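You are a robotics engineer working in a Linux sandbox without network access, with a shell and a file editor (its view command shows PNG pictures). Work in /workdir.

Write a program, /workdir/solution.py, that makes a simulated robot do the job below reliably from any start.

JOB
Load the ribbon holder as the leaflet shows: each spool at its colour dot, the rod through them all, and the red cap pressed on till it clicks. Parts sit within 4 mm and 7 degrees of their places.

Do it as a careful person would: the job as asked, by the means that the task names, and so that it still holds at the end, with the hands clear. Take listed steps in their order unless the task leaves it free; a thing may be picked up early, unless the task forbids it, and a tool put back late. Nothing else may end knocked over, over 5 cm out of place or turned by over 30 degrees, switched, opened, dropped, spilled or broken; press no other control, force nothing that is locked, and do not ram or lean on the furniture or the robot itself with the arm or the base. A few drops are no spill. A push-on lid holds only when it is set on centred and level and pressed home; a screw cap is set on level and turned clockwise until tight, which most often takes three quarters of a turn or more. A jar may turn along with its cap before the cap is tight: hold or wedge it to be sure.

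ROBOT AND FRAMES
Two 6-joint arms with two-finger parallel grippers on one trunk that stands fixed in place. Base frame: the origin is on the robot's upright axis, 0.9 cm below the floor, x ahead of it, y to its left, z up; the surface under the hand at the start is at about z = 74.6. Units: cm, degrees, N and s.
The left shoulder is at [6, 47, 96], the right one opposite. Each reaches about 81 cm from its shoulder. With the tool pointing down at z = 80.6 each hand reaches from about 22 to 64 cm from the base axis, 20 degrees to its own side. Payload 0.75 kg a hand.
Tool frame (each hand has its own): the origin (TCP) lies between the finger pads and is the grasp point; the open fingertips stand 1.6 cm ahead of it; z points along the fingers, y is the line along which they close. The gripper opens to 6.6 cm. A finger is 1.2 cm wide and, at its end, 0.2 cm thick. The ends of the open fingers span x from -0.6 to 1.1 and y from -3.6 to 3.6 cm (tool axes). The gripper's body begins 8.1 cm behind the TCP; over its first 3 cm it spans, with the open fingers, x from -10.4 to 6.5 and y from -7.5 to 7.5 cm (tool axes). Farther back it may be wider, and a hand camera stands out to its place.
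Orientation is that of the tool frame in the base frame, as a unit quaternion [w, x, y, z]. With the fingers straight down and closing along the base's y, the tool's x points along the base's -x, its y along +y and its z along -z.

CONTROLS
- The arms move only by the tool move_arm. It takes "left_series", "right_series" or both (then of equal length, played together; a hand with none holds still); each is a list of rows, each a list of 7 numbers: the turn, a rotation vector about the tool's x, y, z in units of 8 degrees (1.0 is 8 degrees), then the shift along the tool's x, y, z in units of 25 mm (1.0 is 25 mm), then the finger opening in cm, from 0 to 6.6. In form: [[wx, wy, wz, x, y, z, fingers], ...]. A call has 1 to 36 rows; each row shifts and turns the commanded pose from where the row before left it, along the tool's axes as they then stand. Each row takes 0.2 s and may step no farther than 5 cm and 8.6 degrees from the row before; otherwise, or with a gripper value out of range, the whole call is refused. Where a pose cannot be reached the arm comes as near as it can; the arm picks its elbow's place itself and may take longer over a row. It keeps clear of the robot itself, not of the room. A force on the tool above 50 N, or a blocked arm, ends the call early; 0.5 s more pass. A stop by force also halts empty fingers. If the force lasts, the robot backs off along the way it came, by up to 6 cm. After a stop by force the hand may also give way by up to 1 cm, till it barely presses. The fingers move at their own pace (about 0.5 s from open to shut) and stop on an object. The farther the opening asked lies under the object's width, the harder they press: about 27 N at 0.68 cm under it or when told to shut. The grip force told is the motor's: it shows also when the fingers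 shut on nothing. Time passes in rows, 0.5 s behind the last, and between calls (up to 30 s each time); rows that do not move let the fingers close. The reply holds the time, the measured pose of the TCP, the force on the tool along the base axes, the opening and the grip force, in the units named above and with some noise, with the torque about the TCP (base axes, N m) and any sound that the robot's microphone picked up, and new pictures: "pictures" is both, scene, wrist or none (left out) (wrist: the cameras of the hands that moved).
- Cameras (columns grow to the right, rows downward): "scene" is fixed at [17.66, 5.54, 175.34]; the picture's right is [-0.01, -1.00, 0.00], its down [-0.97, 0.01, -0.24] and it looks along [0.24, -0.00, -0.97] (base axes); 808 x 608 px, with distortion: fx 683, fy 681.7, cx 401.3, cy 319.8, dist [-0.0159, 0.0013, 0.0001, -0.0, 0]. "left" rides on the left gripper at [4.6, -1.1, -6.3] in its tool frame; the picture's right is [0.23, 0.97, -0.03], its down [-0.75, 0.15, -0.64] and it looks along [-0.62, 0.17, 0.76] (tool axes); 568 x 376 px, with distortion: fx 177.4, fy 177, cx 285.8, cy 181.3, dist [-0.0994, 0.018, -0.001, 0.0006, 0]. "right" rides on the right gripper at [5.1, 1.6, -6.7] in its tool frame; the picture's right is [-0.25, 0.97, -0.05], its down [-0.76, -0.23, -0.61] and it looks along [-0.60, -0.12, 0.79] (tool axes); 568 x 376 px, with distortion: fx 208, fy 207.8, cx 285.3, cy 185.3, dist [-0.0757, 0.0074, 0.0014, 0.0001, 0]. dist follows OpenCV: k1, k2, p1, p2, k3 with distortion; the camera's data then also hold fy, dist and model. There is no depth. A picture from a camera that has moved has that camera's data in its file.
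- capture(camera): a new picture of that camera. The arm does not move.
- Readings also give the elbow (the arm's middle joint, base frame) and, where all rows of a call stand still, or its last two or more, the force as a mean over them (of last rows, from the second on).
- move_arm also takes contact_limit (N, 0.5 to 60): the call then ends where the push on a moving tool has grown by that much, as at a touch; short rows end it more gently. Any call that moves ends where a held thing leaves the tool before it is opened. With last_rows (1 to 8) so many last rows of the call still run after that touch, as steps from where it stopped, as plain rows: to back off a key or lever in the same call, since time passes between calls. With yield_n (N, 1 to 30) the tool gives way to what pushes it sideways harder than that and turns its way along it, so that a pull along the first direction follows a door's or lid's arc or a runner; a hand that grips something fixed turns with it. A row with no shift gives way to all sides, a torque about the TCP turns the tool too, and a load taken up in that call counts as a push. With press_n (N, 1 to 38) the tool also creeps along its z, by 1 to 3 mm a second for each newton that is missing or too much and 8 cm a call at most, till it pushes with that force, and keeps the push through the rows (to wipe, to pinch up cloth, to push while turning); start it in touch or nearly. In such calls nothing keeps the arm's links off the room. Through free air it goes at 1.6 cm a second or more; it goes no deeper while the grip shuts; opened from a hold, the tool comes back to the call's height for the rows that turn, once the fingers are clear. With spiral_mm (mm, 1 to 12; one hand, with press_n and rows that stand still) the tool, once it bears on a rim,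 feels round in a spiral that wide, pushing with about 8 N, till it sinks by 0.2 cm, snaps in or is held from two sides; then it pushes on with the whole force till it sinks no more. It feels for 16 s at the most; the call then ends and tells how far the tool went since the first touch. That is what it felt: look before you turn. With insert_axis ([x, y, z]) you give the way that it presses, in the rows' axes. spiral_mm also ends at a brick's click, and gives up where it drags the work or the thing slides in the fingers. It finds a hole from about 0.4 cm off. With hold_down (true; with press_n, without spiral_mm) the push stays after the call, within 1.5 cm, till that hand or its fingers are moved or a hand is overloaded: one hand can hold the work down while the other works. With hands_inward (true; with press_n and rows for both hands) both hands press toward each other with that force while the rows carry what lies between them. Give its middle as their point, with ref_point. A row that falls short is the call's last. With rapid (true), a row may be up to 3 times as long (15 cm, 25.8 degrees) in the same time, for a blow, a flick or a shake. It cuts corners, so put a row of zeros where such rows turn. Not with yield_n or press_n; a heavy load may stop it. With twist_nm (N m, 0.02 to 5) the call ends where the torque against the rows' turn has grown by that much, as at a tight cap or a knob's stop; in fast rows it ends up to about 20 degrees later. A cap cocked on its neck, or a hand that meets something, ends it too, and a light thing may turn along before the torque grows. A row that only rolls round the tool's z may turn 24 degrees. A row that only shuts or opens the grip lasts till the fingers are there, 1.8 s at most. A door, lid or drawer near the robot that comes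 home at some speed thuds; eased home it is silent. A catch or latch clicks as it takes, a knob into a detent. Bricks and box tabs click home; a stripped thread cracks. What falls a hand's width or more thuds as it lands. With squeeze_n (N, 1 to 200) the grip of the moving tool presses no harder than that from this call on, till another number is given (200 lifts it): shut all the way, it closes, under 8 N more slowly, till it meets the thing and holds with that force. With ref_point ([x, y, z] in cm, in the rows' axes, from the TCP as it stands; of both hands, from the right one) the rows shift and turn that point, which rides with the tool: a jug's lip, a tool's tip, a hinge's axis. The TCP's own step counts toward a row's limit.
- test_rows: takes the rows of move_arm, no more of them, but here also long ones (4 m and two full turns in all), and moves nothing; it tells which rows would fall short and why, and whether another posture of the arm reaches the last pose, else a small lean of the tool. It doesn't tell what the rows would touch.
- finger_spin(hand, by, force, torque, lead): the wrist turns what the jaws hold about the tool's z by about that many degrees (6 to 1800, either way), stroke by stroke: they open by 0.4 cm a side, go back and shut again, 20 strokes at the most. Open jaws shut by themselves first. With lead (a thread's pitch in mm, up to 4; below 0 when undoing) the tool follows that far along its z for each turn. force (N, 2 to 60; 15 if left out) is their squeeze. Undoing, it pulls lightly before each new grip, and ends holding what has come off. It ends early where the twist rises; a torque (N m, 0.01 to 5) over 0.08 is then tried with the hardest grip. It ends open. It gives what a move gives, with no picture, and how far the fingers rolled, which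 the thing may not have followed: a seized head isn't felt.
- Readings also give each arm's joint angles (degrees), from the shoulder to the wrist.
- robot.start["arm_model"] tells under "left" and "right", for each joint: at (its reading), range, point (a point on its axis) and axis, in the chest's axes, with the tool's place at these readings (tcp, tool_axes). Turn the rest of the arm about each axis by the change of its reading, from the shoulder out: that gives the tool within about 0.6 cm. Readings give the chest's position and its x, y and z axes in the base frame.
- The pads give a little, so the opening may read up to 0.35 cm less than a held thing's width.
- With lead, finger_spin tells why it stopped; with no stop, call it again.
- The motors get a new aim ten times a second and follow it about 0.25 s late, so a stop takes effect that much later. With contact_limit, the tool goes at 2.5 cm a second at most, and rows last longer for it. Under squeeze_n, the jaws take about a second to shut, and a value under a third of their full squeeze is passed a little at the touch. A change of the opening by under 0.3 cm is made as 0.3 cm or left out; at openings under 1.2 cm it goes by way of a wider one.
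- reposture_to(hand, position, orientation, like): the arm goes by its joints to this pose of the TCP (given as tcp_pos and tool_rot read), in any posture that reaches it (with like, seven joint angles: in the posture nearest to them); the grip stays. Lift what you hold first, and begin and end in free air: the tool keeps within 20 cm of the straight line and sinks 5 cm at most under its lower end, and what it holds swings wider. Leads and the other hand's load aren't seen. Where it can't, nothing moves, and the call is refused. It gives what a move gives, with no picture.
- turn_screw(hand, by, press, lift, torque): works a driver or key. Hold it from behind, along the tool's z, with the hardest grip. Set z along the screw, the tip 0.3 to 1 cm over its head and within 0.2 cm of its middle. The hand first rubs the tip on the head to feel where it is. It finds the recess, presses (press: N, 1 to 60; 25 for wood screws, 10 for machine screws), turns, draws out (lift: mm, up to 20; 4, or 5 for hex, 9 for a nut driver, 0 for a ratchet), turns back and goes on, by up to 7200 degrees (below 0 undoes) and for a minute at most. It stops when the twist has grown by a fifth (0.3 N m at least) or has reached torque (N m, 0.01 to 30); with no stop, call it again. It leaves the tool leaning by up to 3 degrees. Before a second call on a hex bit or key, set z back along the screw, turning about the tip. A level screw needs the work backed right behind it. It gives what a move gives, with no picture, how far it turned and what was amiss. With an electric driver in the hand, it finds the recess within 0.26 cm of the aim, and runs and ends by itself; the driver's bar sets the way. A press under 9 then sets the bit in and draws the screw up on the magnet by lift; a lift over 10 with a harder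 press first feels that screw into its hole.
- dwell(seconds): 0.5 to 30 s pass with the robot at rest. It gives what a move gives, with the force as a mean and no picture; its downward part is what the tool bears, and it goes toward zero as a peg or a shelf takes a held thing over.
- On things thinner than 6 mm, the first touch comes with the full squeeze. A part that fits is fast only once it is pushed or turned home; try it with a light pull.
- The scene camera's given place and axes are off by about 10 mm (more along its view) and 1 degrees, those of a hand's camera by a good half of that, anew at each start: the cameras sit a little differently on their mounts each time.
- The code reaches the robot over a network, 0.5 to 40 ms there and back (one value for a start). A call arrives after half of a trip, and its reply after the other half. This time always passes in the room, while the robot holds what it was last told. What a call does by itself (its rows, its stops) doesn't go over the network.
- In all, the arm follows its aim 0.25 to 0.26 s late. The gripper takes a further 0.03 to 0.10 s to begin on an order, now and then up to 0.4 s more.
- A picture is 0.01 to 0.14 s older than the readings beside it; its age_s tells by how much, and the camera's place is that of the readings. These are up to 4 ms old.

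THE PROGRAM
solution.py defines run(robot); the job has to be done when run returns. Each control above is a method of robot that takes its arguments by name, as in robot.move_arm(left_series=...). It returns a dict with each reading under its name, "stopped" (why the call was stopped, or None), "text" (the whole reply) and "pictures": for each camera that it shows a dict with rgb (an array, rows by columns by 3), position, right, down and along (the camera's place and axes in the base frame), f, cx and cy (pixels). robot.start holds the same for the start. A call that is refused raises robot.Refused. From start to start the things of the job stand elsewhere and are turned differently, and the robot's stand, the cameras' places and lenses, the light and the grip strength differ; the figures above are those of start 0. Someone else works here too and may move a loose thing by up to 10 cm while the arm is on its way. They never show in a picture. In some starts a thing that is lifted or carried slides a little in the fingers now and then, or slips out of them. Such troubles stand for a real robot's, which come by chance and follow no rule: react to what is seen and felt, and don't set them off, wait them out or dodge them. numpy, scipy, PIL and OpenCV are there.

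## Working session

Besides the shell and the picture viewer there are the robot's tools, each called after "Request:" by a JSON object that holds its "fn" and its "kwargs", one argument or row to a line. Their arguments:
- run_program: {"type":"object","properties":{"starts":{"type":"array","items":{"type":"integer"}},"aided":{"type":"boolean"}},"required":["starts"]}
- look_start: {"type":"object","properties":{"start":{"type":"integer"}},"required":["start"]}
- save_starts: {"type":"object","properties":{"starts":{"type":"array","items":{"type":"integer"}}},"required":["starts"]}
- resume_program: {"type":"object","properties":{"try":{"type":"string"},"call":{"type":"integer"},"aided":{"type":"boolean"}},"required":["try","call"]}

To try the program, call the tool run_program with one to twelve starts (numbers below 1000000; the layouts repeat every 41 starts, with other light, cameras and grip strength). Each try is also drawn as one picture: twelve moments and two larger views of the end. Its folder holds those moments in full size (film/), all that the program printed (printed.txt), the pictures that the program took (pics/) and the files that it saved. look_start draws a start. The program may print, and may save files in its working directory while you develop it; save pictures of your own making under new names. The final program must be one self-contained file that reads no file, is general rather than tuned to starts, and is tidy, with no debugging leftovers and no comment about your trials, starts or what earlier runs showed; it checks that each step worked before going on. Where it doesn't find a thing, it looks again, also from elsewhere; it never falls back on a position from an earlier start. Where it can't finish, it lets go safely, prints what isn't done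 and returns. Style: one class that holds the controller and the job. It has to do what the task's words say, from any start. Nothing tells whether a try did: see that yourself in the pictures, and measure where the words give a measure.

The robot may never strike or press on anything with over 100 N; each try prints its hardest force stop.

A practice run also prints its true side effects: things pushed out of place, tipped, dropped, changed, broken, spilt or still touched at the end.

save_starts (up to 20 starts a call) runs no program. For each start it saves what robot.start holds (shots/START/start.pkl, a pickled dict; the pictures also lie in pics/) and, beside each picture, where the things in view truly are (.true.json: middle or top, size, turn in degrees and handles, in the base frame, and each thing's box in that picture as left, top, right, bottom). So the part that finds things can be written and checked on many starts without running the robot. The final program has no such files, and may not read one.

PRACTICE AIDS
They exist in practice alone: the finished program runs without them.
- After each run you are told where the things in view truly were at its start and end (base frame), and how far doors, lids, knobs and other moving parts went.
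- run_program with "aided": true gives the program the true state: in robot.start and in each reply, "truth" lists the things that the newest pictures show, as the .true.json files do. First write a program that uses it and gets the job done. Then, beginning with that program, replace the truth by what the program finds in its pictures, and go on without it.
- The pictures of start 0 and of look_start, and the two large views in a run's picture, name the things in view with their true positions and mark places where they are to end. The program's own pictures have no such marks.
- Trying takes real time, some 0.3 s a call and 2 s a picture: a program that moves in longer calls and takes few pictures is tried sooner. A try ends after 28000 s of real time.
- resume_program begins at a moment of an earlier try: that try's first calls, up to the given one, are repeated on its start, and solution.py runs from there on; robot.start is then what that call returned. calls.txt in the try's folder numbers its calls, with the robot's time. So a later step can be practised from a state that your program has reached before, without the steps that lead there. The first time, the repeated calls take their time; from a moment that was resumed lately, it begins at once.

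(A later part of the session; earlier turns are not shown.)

```bash
cd /workdir && cat dev/p1_geom.py dev/p2_shapes.py
```

```text
"""Loads the ribbon holder: five spools at their dots, the rod through them, the cap on the rod.

Lengths are in cm and angles in degrees.  A pose is a 4 x 4 matrix in the base frame.  Every part has its
axis along its own x, which runs from the knob's end to the cap's end in the finished holder.
"""
from itertools import permutations, product
from types import SimpleNamespace

import cv2
import numpy as np
from scipy import ndimage
from scipy.optimize import least_squares
from scipy.spatial import ConvexHull
from scipy.spatial.transform import Rotation

# ---------------------------------------------------------------- poses

X, Y, Z = np.eye(3)
inverse = np.linalg.inv


def length(vectors):
    return np.linalg.norm(vectors, axis=-1)


def unit(vectors):
    return vectors / np.maximum(length(vectors), 1e-9)[..., None]


def shift(vector):
    pose = np.eye(4)
    pose[:3, 3] = vector
    return pose


def turn(vector):
    pose = np.eye(4)
    pose[:3, :3] = cv2.Rodrigues(np.radians(vector))[0]
    return pose


def carry(pose, points):
    return np.asarray(points) @ pose[:3, :3].T + pose[:3, 3]


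def stepped(pose, step):
    """The pose after a step [turn, shift] along its own axes."""
    return pose @ shift(step[3:6]) @ turn(step[:3])


def step_between(first, second):
    change = inverse(first) @ second
    return np.r_[Rotation.from_matrix(change[:3, :3]).as_rotvec(degrees=True), change[:3, 3]]


def line(start, goal, pace, twist):
    """Poses from a start (left out) straight to a goal, at most `pace` cm and `twist` degrees apart."""
    step = step_between(start, goal)
    count = int(max(length(step[:3]) / twist, length(step[3:]) / pace)) + 1
    return [stepped(start, step * (k + 1) / count) for k in range(count)]


def bearing(vector):
    return np.degrees(np.arctan2(vector[1], vector[0]))


def angle(first, second):
    return np.degrees(np.arccos(np.clip(unit(first) @ unit(second), -1, 1)))


def aimed(place, axis, up=Z):
    """The pose at a place with its x along an axis and its z as near to `up` as can be."""
    pose = shift(place)
    across = unit(np.cross(up, axis))
    pose[:3, :3] = np.c_[unit(axis), across, np.cross(unit(axis), across)]
    return pose


def tool(place, heading, lean, roll=0):
    """A hand's pose.  A lean over 0 points the fingers toward the heading, with the camera's side down."""
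    return shift(place) @ turn(heading * Z) @ turn(roll * X) @ turn((180 - lean) * Y)


def grid(reach, spacing):
    return np.array(list(product(*[np.arange(-round(r / spacing), round(r / spacing) + 1) * spacing for r in reach])))


# ---------------------------------------------------------------- arms

SIDE = {'left': 1, 'right': -1}
UPPER_ARM, FOREARM, HAND, CRANK = 30.585, 30.0, 19.98, 11.23
JOINT_LOW = np.array([-168, -98, 22, -168, 14, -168])
JOINT_HIGH = np.array([168, 68, 170, 168, 120, 168])
OPEN = 6.6


def shoulder(hand):
    return np.array([6.0, 47.0 * SIDE[hand], 96.0])


def pose_of_joints(hand, joints):
    side = -SIDE[hand]
    elbow = shift(shoulder(hand)) @ turn(side * joints[0] * Z) @ turn((joints[1] + CRANK) * Y) @ shift(UPPER_ARM * Z)
    wrist = elbow @ turn((joints[2] - CRANK - 90) * Y) @ shift(FOREARM * X)
    wrist = wrist @ turn(side * joints[3] * X) @ turn(joints[4] * Y) @ turn(side * joints[5] * X)
    return wrist @ shift(HAND * X) @ turn(90 * Y)


def joints_of_pose(hand, pose):
    """The joint angles for a pose of the hand.  Beyond the arm's reach the elbow comes out nearly straight."""
    wrist = carry(pose, -HAND * Z) - shoulder(hand)
    span = min(length(wrist), UPPER_ARM + FOREARM - 0.2)
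    inner = np.degrees(np.arccos((UPPER_ARM ** 2 + FOREARM ** 2 - span ** 2) / (2 * UPPER_ARM * FOREARM)))
    slope = angle(wrist, Z) - np.degrees(np.arccos((UPPER_ARM ** 2 + span ** 2 - FOREARM ** 2) / (2 * UPPER_ARM * span)))
    rest = turn((inner - slope - 90) * Y) @ turn(-bearing(wrist) * Z) @ pose @ turn(-90 * Y)
    side = -SIDE[hand]
    return np.array([side * bearing(wrist), slope - CRANK, 180 - inner + CRANK,
                     side * bearing([-rest[2, 0], rest[1, 0]]), angle(rest[:3, 0], X),
                     side * bearing([rest[0, 2], rest[0, 1]])])


def leeway(hand, pose):
    """By how many degrees the joints stay inside their ranges at this pose."""
    joints = joints_of_pose(hand, pose)
    return min((joints - JOINT_LOW).min(), (JOINT_HIGH - joints).min())


# ---------------------------------------------------------------- shapes

RED, GREEN, BLUE, YELLOW, BLACK, WHITE, WOOD, BOARD = range(8)
COLOURS = {RED: 'red', GREEN: 'green', BLUE: 'blue', YELLOW: 'yellow', BLACK: 'black'}
OUTLINE, PAINTED, RIDGE = range(3)

# Sizes of the parts at scale 1; the scales along and across their axes are measured.
BASE = np.array([7.61, 3.637, 1.032])
WALL_IN, WALL_OUT, WALL_SIDE, WALL_TOP = 6.087, 7.055, 2.316, 5.814
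PITCH, DIVIDER_SIDE, DIVIDER_TOP = 2.481, 2.2, 2.44
DOT_Y, DOT_RADIUS, HOLE_Z, SEAT_Z = -2.942, 0.483, 3.92, 3.82
SPOOL_RADIUS, SPOOL_HALF, RING_RADIUS, BORE_RADIUS = 2.593, 1.06, 1.59, 0.957
ROD_LENGTH, ROD_RADIUS, KNOB_HALF, KNOB_RADIUS = 17.63, 0.375, 1.0, 1.059
CAP_HALF, CAP_RADIUS = 1.056, 1.059
ROD_REST_Z, CAP_REST_Z, BOARD_THICKNESS = 2.1, 1.62, 0.6
FINGERTIP = 1.6
BASE_BEVEL, WALL_BEVEL = 0.13, 0.11


def title(name):
    return COLOURS[name] + ' spool' if name in COLOURS else name


def edge(points, face, other, paint, kind=OUTLINE, radius=0.0):
    """Samples of an edge between two faces, a row each: point, both normals, rounding, paint and kind."""
    return np.hstack([*np.broadcast_arrays(points, face, other), np.tile([radius, paint, kind], (len(points), 1))])


def spokes(count):
    angles = (np.arange(count) + 0.5) * 2 * np.pi / count
    return np.outer(np.cos(angles), Y) + np.outer(np.sin(angles), Z)


def shape(edges=(), corners=(), paint=WOOD):
    """Edges to look for in a picture, and convex solids (planes, paint) that hide what lies behind them."""
    solids = [(np.unique(ConvexHull(points).equations.round(6), axis=0), paint) for points in corners]
    return SimpleNamespace(edges=np.vstack([np.empty((0, 12)), *edges]), solids=solids)


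def joined(*shapes):
    return SimpleNamespace(edges=np.vstack([s.edges for s in shapes]), solids=sum((s.solids for s in shapes), []))


def box(low, high, counts=(0, 0, 0), radius=0.0, margin=0.25):
    middle, half = np.add(low, high) / 2, abs(np.subtract(high, low)) / 2
    edges = []
    for axis, first, second in product(range(3), (-1, 1), (-1, 1)):
        along, face, other = np.roll(np.eye(3), -axis, 0) * [[1], [first], [second]]
        line = np.outer(np.linspace(-1, 1, counts[axis]), along * (half - margin))
        edges.append(edge(middle + (face + other) * (half - radius) + line, face, other, WOOD, radius=radius))
    return shape(edges, [middle + (half - radius / 3) * list(product((-1, 1), repeat=3))])


def drum(start, end, radius, paint, roundings, around, along):
    axis = np.outer(np.linspace(start + roundings[0], end - roundings[1], along), X)
    edges = [edge(axis, first * Y, second * Z, paint, radius=radius) for first, second in product((-1, 1), repeat=2)]
    corners = []
    for x, face, rounding in zip((start, end), (-X, X), roundings):
        rim = x * X + radius * spokes(around)
        edges.append(edge(rim - rounding * (face + spokes(around)), face, spokes(around), paint, radius=rounding))
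        corners.append(x * X + radius * spokes(20) - rounding / 3 * (face + spokes(20)))
    return shape(edges, [np.vstack(corners)], paint)


def scaled(form, scale):
    return SimpleNamespace(edges=form.edges * np.r_[scale, np.ones(6), scale[1], 1, 1],
                           solids=[(planes / np.r_[scale, 1], paint) for planes, paint in form.solids])


def dot_place(slot):
    return np.array([(slot - 2) * PITCH, DOT_Y, BASE[2]])


def holder_shape(order=()):
    parts = [box(BASE * [-1, -1, 0], BASE, (46, 20, 0), BASE_BEVEL, 0.6), box((-WALL_IN, -DIVIDER_SIDE, 0), (WALL_IN, DIVIDER_SIDE, 1.6))]
    for end in (-1, 1):
        parts.append(box((end * WALL_IN, -WALL_SIDE, 0.8), (end * WALL_OUT, WALL_SIDE, WALL_TOP), (3, 20, 14), WALL_BEVEL))
    for x in np.arange(-1.5, 2) * PITCH:
        parts.append(box((x - 0.1, -DIVIDER_SIDE, 0), (x + 0.1, DIVIDER_SIDE, DIVIDER_TOP - 0.05)))
        parts.append(shape([edge(np.linspace([x, -1.9, DIVIDER_TOP], [x, 1.9, DIVIDER_TOP], 12), Z, X, WOOD, RIDGE)]))
    flat = np.roll(spokes(12), -1, 1)
    parts.append(shape([edge(dot_place(slot) + DOT_RADIUS * flat, Z, flat, colour, PAINTED) for slot, colour in enumerate(order)]))
    return joined(*parts)


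def spool_shape(colour):
    rings = [edge(SPOOL_HALF * face + abs(radius) * spokes(count), face, np.sign(radius) * spokes(count), WHITE, PAINTED)
             for face in (X, -X) for radius, count in ((RING_RADIUS, 36), (-BORE_RADIUS, 16))]
    return joined(drum(-SPOOL_HALF, SPOOL_HALF, SPOOL_RADIUS, colour, (0.03, 0.03), 72, 0), shape(rings))


def finger_shape(opening):
    """Both fingers, in the tool's frame: the edges that the hand's camera sees, and a generous hull."""
    lines = [([-0.05, 0, 1.6], [0.7, 0, 1.6], Z, -Y), ([-0.276, 0.03, 1.2], [-1.2, 0.284, -1.4], -X, -Y),
             ([0.935, 0.358, 1.2], [1.463, 1.463, -1.4], X, Y)]
    hull = [[-0.2, -0.1, 1.7], [1.0, -0.1, 1.7], [1.05, 0.25, 1.7], [-2.9, 0.5, -6.2], [2.0, 0.45, -6.2],
            [2.7, 3.5, -6.2], [-2.9, 3.5, -6.2]]
    edges, corners = [], []
    for mirror in ([1, 1, 1], [1, -1, 1]):
        for start, end, *faces in lines:
            along = unit(np.subtract(end, start))
            faces = [unit(face - along * (face @ along)) * mirror for face in faces]
            edges.append(edge((np.linspace(start, end, 14) + opening / 2 * Y) * mirror, *faces, BLACK))
        corners.append((hull + opening / 2 * Y) * mirror)
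    return shape(edges, corners, BLACK)


ROD = joined(drum(-KNOB_HALF, KNOB_HALF, KNOB_RADIUS, WOOD, (0.3, 0.2), 28, 8),
             drum(0, ROD_LENGTH - KNOB_HALF, ROD_RADIUS, WOOD, (0.1, 0.33), 10, 48))
CAP = drum(-CAP_HALF, CAP_HALF, CAP_RADIUS, RED, (0.1, 0.45), 36, 14)
LEAFLET = shape([], [[[x, y, z] for x in (-24, 24) for y, z in ((15.5, -1), (29.5, 27), (38, 27), (38, -1))]], WHITE)  # on the board
```

```bash
cd /workdir && cat dev/p3_vision.py dev/p4_spot.py
```

```text
# ---------------------------------------------------------------- pictures

# Each paint's range of hues, as log(red / blue) and log(green / the others), taken from the board's hue.
HUES = np.array([[[0.75, -0.25], [1.6, -0.75]], [[0.2, 0.22], [0.0, 0.8]], [[-0.3, -0.1], [-1.2, -0.2]],
                 [[1.25, 0.25], [2.4, 0.7]], [[0.3, 0.0], [0.42, 0.02]], [[0.3, 0.0], [0.42, 0.02]],
                 [[0.6, 0.03], [1.1, 0.08]], [[-0.03, 0.0], [0.05, 0.0]]], np.float32)


def tones(rgb):
    red, green, blue = np.log(cv2.GaussianBlur(rgb.astype(np.float32), (0, 0), 0.8) + 12).transpose(2, 0, 1)
    return np.dstack([red - blue, green - (red + blue) / 2, (red + green + blue) / 3])


def board_hue(rgb):
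    """The bluest hue that fills a fair part of the picture; it tells the camera's colour cast."""
    tone = tones(rgb).reshape(-1, 3)
    hues = tone[(abs(tone[:, 1]) < 0.2) & (tone[:, 2] > 4), :2]
    counts, bins = np.histogram(hues[:, 0], 100, (-0.8, 0.2))
    share = ndimage.uniform_filter1d(counts / len(tone), 5) * 5
    peak = bins[np.argmax((share > 0.012) & (share == ndimage.maximum_filter1d(share, 25)))]
    return np.median(hues[np.argsort(abs(hues[:, 0] - peak))[:len(tone) // 80]], 0)


def camera_pose(picture):
    pose = shift(picture['position'])
    pose[:3, :3] = Rotation.from_matrix(np.transpose([picture['right'], picture['down'], picture['along']])).as_matrix()
    return pose


def make_view(picture, pose, cast):
    """A picture with its camera's pose, in linear light, and how much each pixel looks like each paint."""
    tone = tones(picture['rgb'])
    hue = tone[..., :2] - np.float32(cast)
    gaps = []
    for start, end in HUES:
        part = np.clip((hue - start) @ (end - start) / length(end - start) ** 2, 0, 1)
        gaps.append(length(hue - start - part[..., None] * (end - start)))
    on_board = gaps[BOARD] <= max(0.05, gaps[BOARD].min())
    brightness = tone[..., 2] - np.percentile(tone[..., 2][on_board], 65)
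    gaps[WHITE] += np.maximum(0.25 - brightness, 0)
    gaps[BLACK] += np.maximum(brightness + 0.1, 0)
    return SimpleNamespace(pose=pose, paints=1 / (1 + np.array(gaps) / 0.15), hue=hue, brightness=brightness,
                           light=(picture['rgb'].astype(np.float32) / 255) ** 2.2, blinds=[],
                           focal=np.array([picture['f'], picture.get('fy', picture['f'])]),
                           centre=np.array([picture['cx'], picture['cy']]), dist=picture.get('dist', [0] * 5))


def project(view, points):
    """Where points show in a view; those behind the camera land far outside."""
    x, y, depth = np.moveaxis(carry(inverse(view.pose), points), -1, 0)
    x, y = x / np.maximum(depth, 1e-3), y / np.maximum(depth, 1e-3)
    k1, k2, p1, p2, _ = view.dist
    square = np.minimum(x * x + y * y, 4)
    radial = 1 + k1 * square + k2 * square ** 2
    bent = np.stack([x * radial + 2 * p1 * x * y + p2 * (square + 2 * x * x),
                     y * radial + 2 * p2 * x * y + p1 * (square + 2 * y * y)], -1)
    return np.where(((depth > 0.5) & (square < 4))[..., None], bent * view.focal + view.centre, -1e4)


def sample(image, pixels):
    flat = pixels.reshape(-1, pixels.shape[-2], 2).astype(np.float32)
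    parts = [cv2.remap(image, flat[i:i + 30000], None, cv2.INTER_LINEAR) for i in range(0, len(flat), 30000)]
    return np.concatenate(parts).reshape(pixels.shape[:-1] + image.shape[2:])


def likeness(view, paint, pixels):
    """How much the view looks like a paint (or a paint for each pixel) at these pixels; 0 outside it."""
    column, row = np.moveaxis(np.rint(pixels).astype(int), -1, 0)
    rows, columns = view.brightness.shape
    within = (row >= 0) & (row < rows) & (column >= 0) & (column < columns)
    return view.paints[paint, row * within, column * within] * within


def placed(form, pose):
    return [(planes @ inverse(pose), paint) for planes, paint in form.solids]


def distance(solids, points):
    return np.min([(points @ planes[:, :3].T + planes[:, 3]).max(-1) for planes, _ in solids], 0)


def entry(planes, eye, points):
    """Where the rays from the eye (0) through the points (1) enter a solid; infinite where they miss it."""
    rate = (points - eye) @ planes[:, :3].T
    reach = -(planes[:, :3] @ eye + planes[:, 3]) / np.where(abs(rate) < 1e-9, 1e-9, rate)
    first, last = np.where(rate < 0, reach, 0).max(-1), np.where(rate >= 0, reach, np.inf).min(-1)
    return np.where(first < last, first, np.inf)


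def in_sight(view, points, solids=()):
    pixels = project(view, points)
    seen = ((pixels > 4) & (pixels < np.subtract(view.brightness.shape[::-1], 5))).all(-1)
    for planes, _ in [*view.blinds, *solids]:
        seen &= entry(planes, view.pose[:3, 3], points) > 1
    return seen


def outline(view, form, pose, solids=()):
    """The edges that a shape at a pose shows in a view: points (its own frame), pixels, normals, paints, kinds."""
    core, face, other, (radius, paint, kind) = *np.split(form.edges[:, :9], 3, 1), form.edges[:, 9:].T
    eye = view.pose[:3, 3]
    sight = carry(inverse(pose), eye) - core
    along = unit(np.cross(face, other))
    normal = unit(np.cross(along, sight))
    normal *= np.sign((normal * (face + other)).sum(1))[:, None]
    toward = sight - along * (sight * along).sum(1)[:, None]
    normal = unit(normal + toward * (radius / length(toward) ** 2)[:, None])
    facing = (unit(sight) * face).sum(1)
    rim = kind == OUTLINE
    shown = np.where(rim, facing * (sight * other).sum(1) < 0, facing > 0.25)
    normal = np.where(rim[:, None], normal, other)
    points = core + radius[:, None] * normal
    beside = carry(pose, points + 0.12 * normal + 0.03 * face * ~rim[:, None])
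    shown &= in_sight(view, carry(pose, points), solids)
    for planes, backdrop in [*placed(form, pose), *solids]:
        shown &= entry(planes, eye, beside) > np.where(rim & (paint == backdrop), 1e9, 1)
    pixels = project(view, carry(pose, points))
    across = unit(project(view, carry(pose, points + 0.01 * along)) - pixels)[:, ::-1] * [-1, 1]
    across *= np.sign(((project(view, carry(pose, points + 0.01 * normal)) - pixels) * across).sum(1))[:, None]
    return points[shown], pixels[shown], across[shown], paint[shown].astype(int), kind[shown]


def search(view, form, pose, shifts, solids=(), gap=2.5):
    """The pose, among these shifts, where the view shows the shape's paints inside its outline and not outside."""
    points, _, across, paint, _ = outline(view, form, pose, solids)
    pixels = project(view, carry(pose, points) + shifts[:, None])
    scores = (likeness(view, paint, pixels - gap * across) - likeness(view, paint, pixels + gap * across)).sum(1)
    scores = scores / max(len(points), 1) - 0.01 * length(shifts)
    return shift(shifts[scores.argmax()]) @ pose, scores.max()


def find_edges(view, pixels, across, paint, kind, reach):
    """How far along its normal each sample's edge lies, to a fraction of a pixel, and whether there is one."""
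    steps = np.arange(-reach - 3, reach + 3.1, 0.5)
    lines = pixels[:, None] + steps[:, None] * across[:, None]
    aside = (across[:, ::-1] * [-1, 1])[:, None]
    light = sum(sample(view.light, lines + k * aside) for k in (-1, 0, 1)) / 3
    like = likeness(view, paint[:, None], lines)
    own = unit((light * like[..., None] ** 4).sum(1))[:, None]
    change = ndimage.gaussian_filter1d(light, 1.8, 1, 1, mode='nearest')
    slope = length(change - 0.8 * own * (change * own).sum(2)[..., None])  # mere shading counts for little
    crest = -2 * ndimage.gaussian_filter1d(length(light), 2.8, 1, 2, mode='nearest')
    ridge = (kind == RIDGE)[:, None]
    signal = np.where(ridge, crest, slope)
    fitting = np.where(ridge, like, np.roll(like, 5, 1) - np.roll(like, -5, 1))
    peaks = (signal >= np.roll(signal, 1, 1)) & (signal >= np.roll(signal, -1, 1)) & (abs(steps) <= reach)
    contrast = signal / (length(light) + 0.02)
    score = (peaks & (fitting > 0.12) & (contrast > 0.01)) * fitting * np.sqrt(abs(contrast)) * np.exp(-(steps / reach) ** 2 / 2)
    rows, best = np.arange(len(pixels)), score.argmax(1)
    before, top, after = (signal[rows, best + k] for k in (-1, 0, 1))
    return steps[best] + 0.25 * (before - after) / np.minimum(before - 2 * top + after, -1e-9), score[rows, best] > 0


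def fit(views, form, guess, spread, solids=(), reaches=(8, 5, 3, 2), start=None):
    """Fits a shape's pose to the edges in some views.

    `spread` tells how far the guess may be off: turns and shifts along its own axes and, if there is a seventh
    figure, a stretch along its x.  Gives the pose, the count of samples that found their edge, and their share.
    """
    def varied(step):
        return stepped(guess, step) @ np.diag([1 + sum(step[6:]), 1, 1, 1])

    def misses(step):
        return np.concatenate([((project(view, carry(varied(step), points)) - pixels) * across).sum(1)
                               for view, points, pixels, across in matches])

    step = np.zeros(len(spread))
    if start is not None:
        step[:6] = step_between(guess, start)
    for reach in reaches:
        matches, sought = [], 0
        for view in views:
            points, pixels, across, paint, kind = outline(view, form, varied(step), solids)
            sought += len(points)
            if len(points):
                offset, found = find_edges(view, pixels, across, paint, kind, reach)
                matches.append((view, points[found], (pixels + offset[:, None] * across)[found], across[found]))
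        if sum(len(match[1]) for match in matches) < 8:
            return SimpleNamespace(pose=guess, count=0, share=0.0)
        for _ in range(4):
            miss = misses(step)
            slopes = np.array([misses(step + 1e-3 * change) - miss for change in np.diag(spread)]) * 1e3
            weighted = slopes / (1 + (4 * miss / reach) ** 2) / (reach / 2) ** 2
            step -= spread * np.linalg.solve(weighted @ slopes.T + np.eye(len(step)), weighted @ miss + step / spread)
    count = int((abs(misses(step)) < 1).sum())
    return SimpleNamespace(pose=varied(step), count=count, share=count / sought)


# ---------------------------------------------------------------- first guesses, from plan views of the table

CELL = 0.25
GROUND = (grid((40, 75, 0), CELL) + 50 * X).reshape(round(80 / CELL) + 1, -1, 3)


def plan_view(view, height, solids=()):
    """The paint of each cell of a level plane as the view shows it; -1 where it is hidden."""
    points = GROUND + height * Z
    pixels = project(view, points)
    return np.where(in_sight(view, points, solids), np.argmax([sample(paint, pixels) for paint in view.paints], 0), -1)


def ring(inner, outer):
    radius = length(grid((outer, outer), CELL))
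    return ((radius >= inner) & (radius <= outer)).astype(np.uint8).reshape(round(np.sqrt(len(radius))), -1)


def cover(mask, inner, outer):
    """The share of a ring round each cell that a mask covers."""
    return cv2.filter2D(mask.astype(np.float32), -1, ring(inner, outer) / ring(inner, outer).sum())


def cleaned(mask, gap, speck):
    closed = cv2.morphologyEx(mask.astype(np.uint8), cv2.MORPH_CLOSE, ring(0, gap))
    return cv2.morphologyEx(closed, cv2.MORPH_OPEN, ring(0, speck))


def patches(mask, plan):
    """The rectangles round a mask's patches, largest first, and how much of what borders each is the board."""
    found = []
    for contour in sorted(cv2.findContours(mask, cv2.RETR_EXTERNAL, cv2.CHAIN_APPROX_NONE)[0], key=cv2.contourArea)[:-13:-1]:
        corners = cv2.boxPoints(cv2.minAreaRect(GROUND[contour[:, 0, 1], contour[:, 0, 0], :2].astype(np.float32)))
        short, long = sorted(np.diff(corners[:3], axis=0), key=length)
        inside = cv2.drawContours(np.zeros_like(mask), [contour], 0, 1, -1)
        border = plan[(cv2.dilate(inside, ring(0, 1.5)) > cv2.dilate(inside, ring(0, 0.5))) & (plan >= 0)]
        found.append(SimpleNamespace(place=np.r_[corners.mean(0), 0], heading=bearing(long), long=length(long),
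                                     short=length(short), on_board=(border == BOARD).sum() / max(len(border), 1)))
    return found


def best_search(view, form, guesses, shifts, solids=()):
    results = [search(view, form, guess, shifts, solids) for guess in guesses]
    return max(results, key=lambda result: result[1])[0] if results else None


def spot_holder(view, form, heights):
    """The likeliest pose of the holder, with its foot at one of these heights."""
    eye, level = view.pose[:3, 3], np.mean(heights)
    plan = plan_view(view, level + 2)
    for patch in patches(cleaned(plan == WOOD, 0.75, 1.25), plan):
        if 9 < patch.long < 30 and patch.short < 18 and patch.on_board > 0.5:
            place = patch.place + level * Z
            depths = np.outer((np.array(heights) - level) / (level - eye[2]), place - eye)
            guesses = [shift(place) @ turn((patch.heading + twist) * Z) for twist in range(-15, 16, 5)]
            return best_search(view, form, guesses, (depths[:, None] + grid((1.6, 1.6, 0), 0.4)).reshape(-1, 3))
    return None


def spot_spool(view, colour, height, solids):
    """The likeliest pose of a spool that lies flat: a white ring on a disc of its colour."""
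    plan = plan_view(view, height + SPOOL_HALF, solids)
    score = cover(plan == colour, 1.8, 2.4) * (cover(plan == WHITE, 1.05, 1.5) - cover(plan == WHITE, 0, 0.6))
    if score.max() < 0.2:
        return None
    return aimed(GROUND.reshape(-1, 3)[score.argmax()] + height * Z, Z, X)


def spot_rod(view, form, height, solids):
    plan = plan_view(view, height, solids)
    guesses = [shift(patch.place + height * Z) @ turn((patch.heading + way + twist) * Z) @ shift((KNOB_HALF - ROD_LENGTH / 2) * X)
               for patch in patches(cleaned(plan == WOOD, 0.25, 0), plan)
               if 14 < patch.long < 22 and 1.2 < patch.short < 6 and patch.on_board > 0.6
               for way in (0, 180) for twist in np.arange(-6, 7, 1.5)]
    return best_search(view, form, guesses, grid((1.2, 1.2, 0), 0.2), solids)


def spot_cap(view, height, solids):
    """The place of a red patch of the cap's size."""
    plan = plan_view(view, height, solids)
    found = [patch for patch in patches(cleaned(plan == RED, 0.5, 0.25), plan) if patch.short > 1.2 and patch.long < 4.2]
    return max(found, key=lambda patch: patch.on_board).place + height * Z if found else None
```

```bash
cd /workdir && cat dev/p5_ctrl.py
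```

```text
# ---------------------------------------------------------------- the job

HOLDER, ROD_PART, CAP_PART = 'holder', 'rod', 'cap'
PAD = np.array([0.3, 0, 0.6])  # the middle of the finger pads, in the tool's frame
# How far each joint's command leads its reading after a move down and after a move up its range.
JOINT_LAG = np.array([[-0.3, -1.2, -0.25, -0.6, -0.9, -0.5], [0.3, 0.15, 0.7, 0.6, 0.0, 0.5]])
TRUNK = box((-30, -62, 70), (17, 62, 83.5)).solids


class RibbonJob:
    def __init__(self, robot):
        self.robot = robot
        self.reply = robot.start
        self.heard = ''
        self.casts = {camera: board_hue(picture['rgb']) for camera, picture in robot.start['pictures'].items()}
        self.arms = {hand: SimpleNamespace(command=self.reading(hand), aim=self.reading(hand), opening=OPEN, offset=np.zeros(6),
                                           lag=JOINT_LAG.copy(), way=np.full(6, 0.5), mount=None, load=None, grip=None)
                     for hand in SIDE}
        self.scale = np.ones(3)
        self.board = None
        self.order = ()
        self.shapes = {}
        self.poses = {}

    # ------------------------------------------------------------ motion

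    def reading(self, hand):
        pose = shift(self.reply[hand + '_tcp_pos'])
        pose[:3, :3] = Rotation.from_quat(np.roll(self.reply[hand + '_tool_rot'], -1)).as_matrix()
        return pose

    def corrected(self, hand, reading):
        return pose_of_joints(hand, joints_of_pose(hand, reading) + self.arms[hand].offset)

    def pose(self, hand):
        return self.corrected(hand, self.reading(hand))

    def width(self, hand):
        return self.reply[hand + '_gripper_width']

    def rows(self, hand, poses):
        """Rows that take a hand through these poses; each joint is led by its lag in the way that it moves."""
        arm, rows = self.arms[hand], []
        for pose in poses:
            joints = joints_of_pose(hand, pose)
            arm.way = np.clip(arm.way + (joints - joints_of_pose(hand, arm.aim)) / 0.05, 0, 1)
            command = pose_of_joints(hand, joints - arm.offset + arm.lag[0] + arm.way * (arm.lag[1] - arm.lag[0]))
            for between in line(arm.command, command, 4.5, 8.4):
                rows.append([*map(float, step_between(arm.command, between) / np.repeat([8, 2.5], 3)), float(arm.opening)])
                arm.command = between
            arm.aim = pose
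        return rows

    def follow(self, paths, **options):
        """Moves the hands along their paths, together.  Tells whether they got through without a stop."""
        series = {hand + '_series': self.rows(hand, poses) for hand, poses in paths.items()}
        count = max(map(len, series.values()))
        for rows in series.values():
            rows += [[0.0] * 6 + rows[-1][6:]] * (count - len(rows))
        for first in range(0, count, 36):
            self.reply = self.robot.move_arm(**{name: rows[first:first + 36] for name, rows in series.items()}, **options)
            self.heard += self.reply['text']
            if self.reply['stopped']:
                for hand in paths:
                    self.arms[hand].command, self.arms[hand].aim = self.reading(hand), self.pose(hand)
                return False
        return True

    def slide(self, hand, goal, pace=1.0):
        return self.follow({hand: line(self.arms[hand].aim, goal, pace, 5 * pace)})

    def learn_lag(self, hand):
        """Takes the joints' lags from how the hand has come to rest in free air."""
        arm = self.arms[hand]
        lag = joints_of_pose(hand, arm.command) - joints_of_pose(hand, self.reading(hand))
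        arm.lag += np.clip(lag - arm.lag[0] - arm.way * (arm.lag[1] - arm.lag[0]), -3, 3)

    def settle(self, hand, goal, back, tolerance=0.08, tries=3):
        """Brings a hand to a goal in free air, by runs from `back` that take up the friction of every joint."""
        joints = joints_of_pose(hand, goal)
        run = joints - joints_of_pose(hand, shift(back) @ goal)
        run += np.where(run < 0, -1, 1) * np.maximum([0.1, 0.1, 0.1, 0.3, 0.3, 0.5] - abs(run), 0)
        for _ in range(tries):
            self.follow({hand: [pose_of_joints(hand, joints - part * run) for part in (1, 1, 0.6, 0.3, 0.1, 0)]})
            self.learn_lag(hand)
            if length(step_between(goal, self.pose(hand)) / np.repeat([12, 1], 3)) < tolerance:
                break

    def open_to(self, hand, opening, pace=0.5):
        arm = self.arms[hand]
        openings = np.linspace(arm.opening, opening, int(np.clip(abs(opening - arm.opening) / pace, 1, 30)) + 1)
        self.reply = self.robot.move_arm(**{hand + '_series': [[0.0] * 6 + [float(w)] for w in [*openings[1:], opening]]})
        arm.opening = opening

    def hand_balls(self, hand, opening):
        """Balls (place in the tool's frame, radius) that stand for a hand, its camera and its load."""
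        arm, half = self.arms[hand], opening / 2
        half_hand = np.array([[0.1, half + 0.15, 1.4, 0.2], [0.75, half + 0.15, 1.4, 0.2], [0.3, half + 0.4, 0, 0.6],
                              [0.2, half + 0.9, -1.8, 1.1], [0, half + 1.7, -4.5, 2], [2.3, 6.5, -9.2, 1.3], [-2.3, 6.5, -9.2, 1.3],
                              [0, 2.5, -11, 3.6], [-8.9, 1, -11.3, 2.1], [0, 0, -15, 4], [0, 0, -20, 4]])
        balls = [half_hand, half_hand * [1, -1, 1, 1], [*carry(arm.mount, -Z), 1.3]]
        if arm.load is not None:
            edges = self.shapes[arm.load].edges[::12]
            balls.append(np.c_[carry(arm.grip, edges[:, :3]), edges[:, 9]])
        return np.vstack(balls)

    def clearance(self, hand, pose, solids, opening=OPEN):
        balls = self.hand_balls(hand, opening)
        return (distance(solids, carry(pose, balls[:, :3])) - balls[:, 3]).min()

    def solids(self, *without):
        """The trunk, the leaflet and the parts that were seen, but for those named and those in the hands."""
        without += tuple(arm.load for arm in self.arms.values())
        parts = [placed(self.shapes[name], pose) for name, pose in self.poses.items() if name not in without]
        return sum(parts, TRUNK + ([] if self.board is None else placed(LEAFLET, self.board)))

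    def lifted(self, hand, pose):
        """The pose moved up until the hand clears all parts, and toward the robot until it clears the leaflet."""
        if HOLDER not in self.poses:
            return pose
        balls = self.hand_balls(hand, OPEN)
        floor = self.poses[HOLDER][2, 3] if self.board is None else self.board[2, 3]
        pose = shift(max(0, floor + 8.5 - (carry(pose, balls[:, :3])[:, 2] - balls[:, 3]).min()) * Z) @ pose
        if self.board is not None:
            pose = shift(-1.2 * max(0, 2 - self.clearance(hand, pose, placed(LEAFLET, self.board))) * self.board[:3, 1]) @ pose
        while self.clearance(hand, pose, TRUNK) < 2:
            pose = shift(Z) @ pose
        return pose

    def route(self, hand, goal):
        start = self.arms[hand].aim
        first, last = (joints_of_pose(hand, self.lifted(hand, pose)) for pose in (start, goal))
        count = int(length((last - first) / [3.5, 3.5, 4.5, 9, 7, 9])) + 1
        across = [self.lifted(hand, pose_of_joints(hand, joints)) for joints in np.linspace(first, last, count + 1)]
        return line(start, across[0], 2.5, 8) + across[1:] + line(across[-1], goal, 2, 8)

    def travel(self, hand, goal):
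        if not self.follow({hand: self.route(hand, goal)}):
            raise RuntimeError(f'the {hand} arm was stopped on its way')
        self.learn_lag(hand)

    def park(self, *hands):
        goals = {hand: tool((32, 42 * SIDE[hand], 103), 45 * SIDE[hand], 0) for hand in hands}
        paths = {hand: self.route(hand, goal) for hand, goal in goals.items() if length(step_between(goal, self.arms[hand].aim)) > 1}
        if paths:
            self.follow(paths)

    # ------------------------------------------------------------ looking

    def look(self, hand):
        arm = self.arms[hand]
        self.reply = self.robot.move_arm(**{hand + '_series': [[0.0] * 6 + [float(arm.opening)]]}, pictures='wrist')
        view = make_view(self.reply['pictures'][hand], self.pose(hand) @ arm.mount, self.casts[hand])
        view.hand, view.reading = hand, self.reading(hand)
        view.blinds = sum((placed(finger_shape(self.width(side)), self.pose(side)) for side in SIDE), [])
        return view

    def overview(self):
        picture = self.robot.capture(camera='scene')['pictures']['scene']
        return make_view(picture, camera_pose(picture), self.casts['scene'])

    def viewpoint(self, hand, place, reach, heading, lean=-30, roll=0):
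        """A pose, as near to these angles as the arm allows, that shows a place above the fingertips; and its cost."""
        camera = self.arms[hand].mount[:3, 3]
        spot = camera + reach * turn(-20 * Y)[:3, 2] - 0.1 * reach * camera[1] * Y
        solids = self.solids()
        for change in sorted(grid((8, 3, 2), 1) * [15, 10, 12], key=lambda change: length(change * [0.5, 1, 1])):
            pose = tool(place, *(change + [heading, lean, roll])) @ shift(-spot)
            if angle(pose[:3, 2], -Z) < 62 and leeway(hand, pose) > 6 and self.clearance(hand, pose, solids) > 2.5:
                return pose, length(change)
        return None, np.inf

    def look_at(self, hand, place, reach, *angles):
        pose, _ = self.viewpoint(hand, place, reach, *(angles or [90 * SIDE[hand]]))
        if pose is None:
            return None
        self.park(*(other for other in SIDE if other != hand))
        self.travel(hand, pose)
        return self.look(hand)

    def spot(self, view, name):
        """A first guess at a part's pose from anywhere in a view."""
        floor, solids, form = self.board[2, 3], self.solids(name), self.shapes[name]
        if name == HOLDER:
            return spot_holder(view, form, [floor])
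        if name == ROD_PART:
            return spot_rod(view, form, floor + ROD_REST_Z, solids)
        if name == CAP_PART:
            place = spot_cap(view, floor + CAP_REST_Z, solids)
            return None if place is None else aimed(place, self.board[:3, 0])
        return spot_spool(view, name, floor + SPOOL_HALF, self.solids(*self.poses))

    def measure(self, view, name, guess, slack=0.6):
        """Fits a part that lies near a guess, and notes its pose.  Tells whether it is there."""
        if guess is None:
            return False
        form, solids = self.shapes[name], self.solids(name)
        spread = {HOLDER: [1, 1, 5], ROD_PART: [0.01, 1, 5], CAP_PART: [0.01, 1, 3]}.get(name, [0.01, 6, 6])
        start, _ = search(view, form, guess, grid((slack, slack, min(slack, 0.6)), slack / 6), solids)
        found = fit([view], form, guess, np.r_[spread, 1, 1, 1], solids, start=start)
        if found.share < 0.55 or found.count < (30 if name == CAP_PART else 60):
            return False
        self.poses[name] = found.pose
        return True

    def see(self, view, name):
        return view is not None and (self.measure(view, name, self.poses.get(name)) or self.measure(view, name, self.spot(view, name)))

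    def find(self, name):
        """Looks for a part: where it was last, where the scene camera shows it, then all over the table."""
        def places():
            if name in self.poses:
                yield self.middle(name), 20
            self.park(*SIDE)
            guess = self.spot(self.overview(), name)
            if guess is not None:
                yield self.middle(name, guess), 24
            for x, y in product((0, -20, 20, -40, 40), (-6, 12)):
                yield carry(self.board, (x, y, 0)), 30

        for place, reach in places():
            for hand in sorted(SIDE, key=lambda hand: length(place - shoulder(hand))):
                view = self.look_at(hand, place, reach)
                if self.see(view, name):
                    return
                if view is not None:
                    break
        self.poses.pop(name, None)
        raise RuntimeError(f'the {title(name)} is nowhere to be seen')

    def middle(self, name, pose=None):
        inside = (ROD_LENGTH / 2 - KNOB_HALF) * X * (name == ROD_PART)
        return carry(self.poses[name] if pose is None else pose, inside * self.scale)

    # ------------------------------------------------------------ calibration

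    def find_camera(self, hand):
        """Finds where a hand's camera sits from where it sees the fingertips."""
        picture = self.reply['pictures'][hand]
        view = make_view(picture, inverse(self.reading(hand)) @ camera_pose(picture), self.casts[hand])
        fingers = shape([finger_shape(self.width(hand)).edges])
        start, _ = search(view, fingers, np.eye(4), grid((1.9, 1.3, 1.9), 0.16))
        found = fit([view], fingers, np.eye(4), np.repeat([0.2, 1], 3), reaches=(5, 3, 2), start=start)
        self.arms[hand].mount = inverse(found.pose) @ view.pose
        return found.share > 0.75

    def rough_holder(self, view, guess):
        if view is None or guess is None:
            return None
        start, _ = search(view, self.shapes[HOLDER], guess, grid((3, 3, 1.8), 0.3))
        found = fit([view], self.shapes[HOLDER], guess, np.array([3, 3, 5, 2, 2, 3, 0.04]), (), (12, 8, 8, 5, 5, 3, 2), start)
        if found.share < 0.7 or found.count < 120:
            return None
        view.stretch = length(found.pose[:3, 0])
        view.holder = found.pose @ np.diag([1 / view.stretch, 1, 1, 1])
        return view

    def first_sight(self):
        """Finds the holder, and with it the table's height, from well above the table."""
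        self.shapes[HOLDER] = holder_shape()
        for (x, y), hand in product(((38, 24), (38, 12), (34, 34), (28, 20)), ('right', 'left')):
            self.park(*(other for other in SIDE if other != hand))
            self.travel(hand, tool((x, y * SIDE[hand], 101), 100 * SIDE[hand], -38))
            view = self.look(hand)
            if self.rough_holder(view, spot_holder(view, self.shapes[HOLDER], np.arange(64, 87, 1.5))):
                self.poses[HOLDER] = shift(view.holder[:3, 3]) @ turn(bearing(view.holder[:3, 0]) * Z)
                return view
        raise RuntimeError('the holder is nowhere to be seen')

    def adjust(self, views):
        """Finds the joints' offsets, the holder's pose and its size that best explain these views of it.

        A view that disagrees with the others counts for little.  Gives the size, as a factor on the shape's.
        """
        guess = self.poses[HOLDER]
        seen = [(view.hand, joints_of_pose(view.hand, view.reading), inverse(view.holder) @ view.pose) for view in views]

        def unpack(values):
            return dict(zip(SIDE, values[:12].reshape(2, 6))), stepped(guess, np.r_[0, 0, values[12:16]]), 1 + values[16] / 50

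        def misses(values):
            offsets, holder, size = unpack(values)
            errors = []
            for hand, joints, camera in seen:
                camera = holder @ shift((size - 1) * camera[:3, 3]) @ camera
                error = step_between(camera, pose_of_joints(hand, joints + offsets[hand]) @ self.arms[hand].mount)
                error /= np.repeat([0.4, 0.15], 3)
                errors.append(error / (1 + (length(error) / 5) ** 2) ** 0.25)
            return np.concatenate([*errors, values[:12] / np.tile([1, 1, 1, 2, 2, 2], 2), values[12:16] / 10, values[16:] / 2])

        offsets, self.poses[HOLDER], size = unpack(least_squares(misses, np.zeros(17), ftol=1e-4, max_nfev=20).x)
        for hand, arm in self.arms.items():
            arm.aim = pose_of_joints(hand, joints_of_pose(hand, arm.aim) + offsets[hand] - arm.offset)
            arm.offset = offsets[hand]
        return size

    def find_board(self, views):
        """The board's pose: x along it to the robot's right, y toward the leaflet."""
        holder = self.poses[HOLDER]
        plans = np.array([plan_view(view, holder[2, 3]) for view in views])
        blue = (plans == BOARD).sum(0) > 0.5 * (plans == WHITE).sum(0)
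        patch = patches(cleaned(blue, 2, 1.5), plans[0])[0]
        self.board = shift(patch.place + holder[2, 3] * Z) @ turn((patch.heading % 180 - 180) * Z)

    def read_dots(self, views):
        """The dots' colours from the knob's end, and the half turn, if any, that puts them on the holder's -y."""
        spots = np.array([dot_place(slot) for slot in range(5)])[:, None] + grid((0.2, 0.2, 0), 0.2)
        choices = []
        for half_turn in (np.eye(4), turn(180 * Z)):
            votes = np.zeros((len(HUES), 5))
            for view in views:
                points = carry(view.holder @ half_turn, spots * self.scale)
                seen = in_sight(view, points + 0.1 * Z, placed(self.shapes[HOLDER], view.holder))
                votes += [(likeness(view, paint, project(view, points)) * seen).sum(1) for paint in range(len(HUES))]
            votes = np.log(votes / votes.sum(0) + 1e-6)
            choices += [(votes[order, range(5)].sum(), order, half_turn) for order in permutations(COLOURS)]
        return max(choices, key=lambda choice: choice[0])[1:]

    def set_scale(self, scale):
        self.scale = scale
        forms = {HOLDER: holder_shape(self.order), ROD_PART: ROD, CAP_PART: CAP, **{c: spool_shape(c) for c in COLOURS}}
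        self.shapes = {name: scaled(form, scale) for name, form in forms.items()}

    def survey(self):
        """Calibrates both arms on the holder, and finds the board and every part."""
        for hand in SIDE:
            self.find_camera(hand)
        self.park(*SIDE)
        overview = self.overview()
        views = [self.first_sight()]
        self.find_board([overview, *views])
        for hand, side in reversed(SIDE.items()):
            for reach, heading, lean, roll in ((27, 90, -35, 0), (21, 130, -45, 0), (19, 90, -50, 0), (20, 80, -20, 12),
                                               (21, 30, -25, 0), (23, -20, 5, 0), (24, -60, 20, 0)):
                view = self.look_at(hand, self.middle(HOLDER) + 2 * Z, reach, heading * side, lean, roll * side)
                if self.rough_holder(view, self.poses[HOLDER]):
                    views.append(view)
                    self.adjust(views)
        self.set_scale(np.array([np.median([view.stretch for view in views]), 1, 1]))
        self.order, half_turn = self.read_dots(views)
        self.set_scale(self.scale)
        self.poses[HOLDER] = self.poses[HOLDER] @ half_turn
        for view in views:
            view.holder = fit([view], self.shapes[HOLDER], view.holder @ half_turn, np.repeat([3, 2], 3), reaches=(3, 2)).pose
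        self.set_scale(self.scale * self.adjust(views))
        for view in views:
            change = self.corrected(view.hand, view.reading) @ self.arms[view.hand].mount @ inverse(view.pose)
            view.pose, view.blinds = change @ view.pose, placed(SimpleNamespace(solids=view.blinds), change)
        self.find_board([overview, *views])
        for name in [*COLOURS, ROD_PART, CAP_PART]:
            if not any(self.see(view, name) for view in views[::-2]):
                self.find(name)
```

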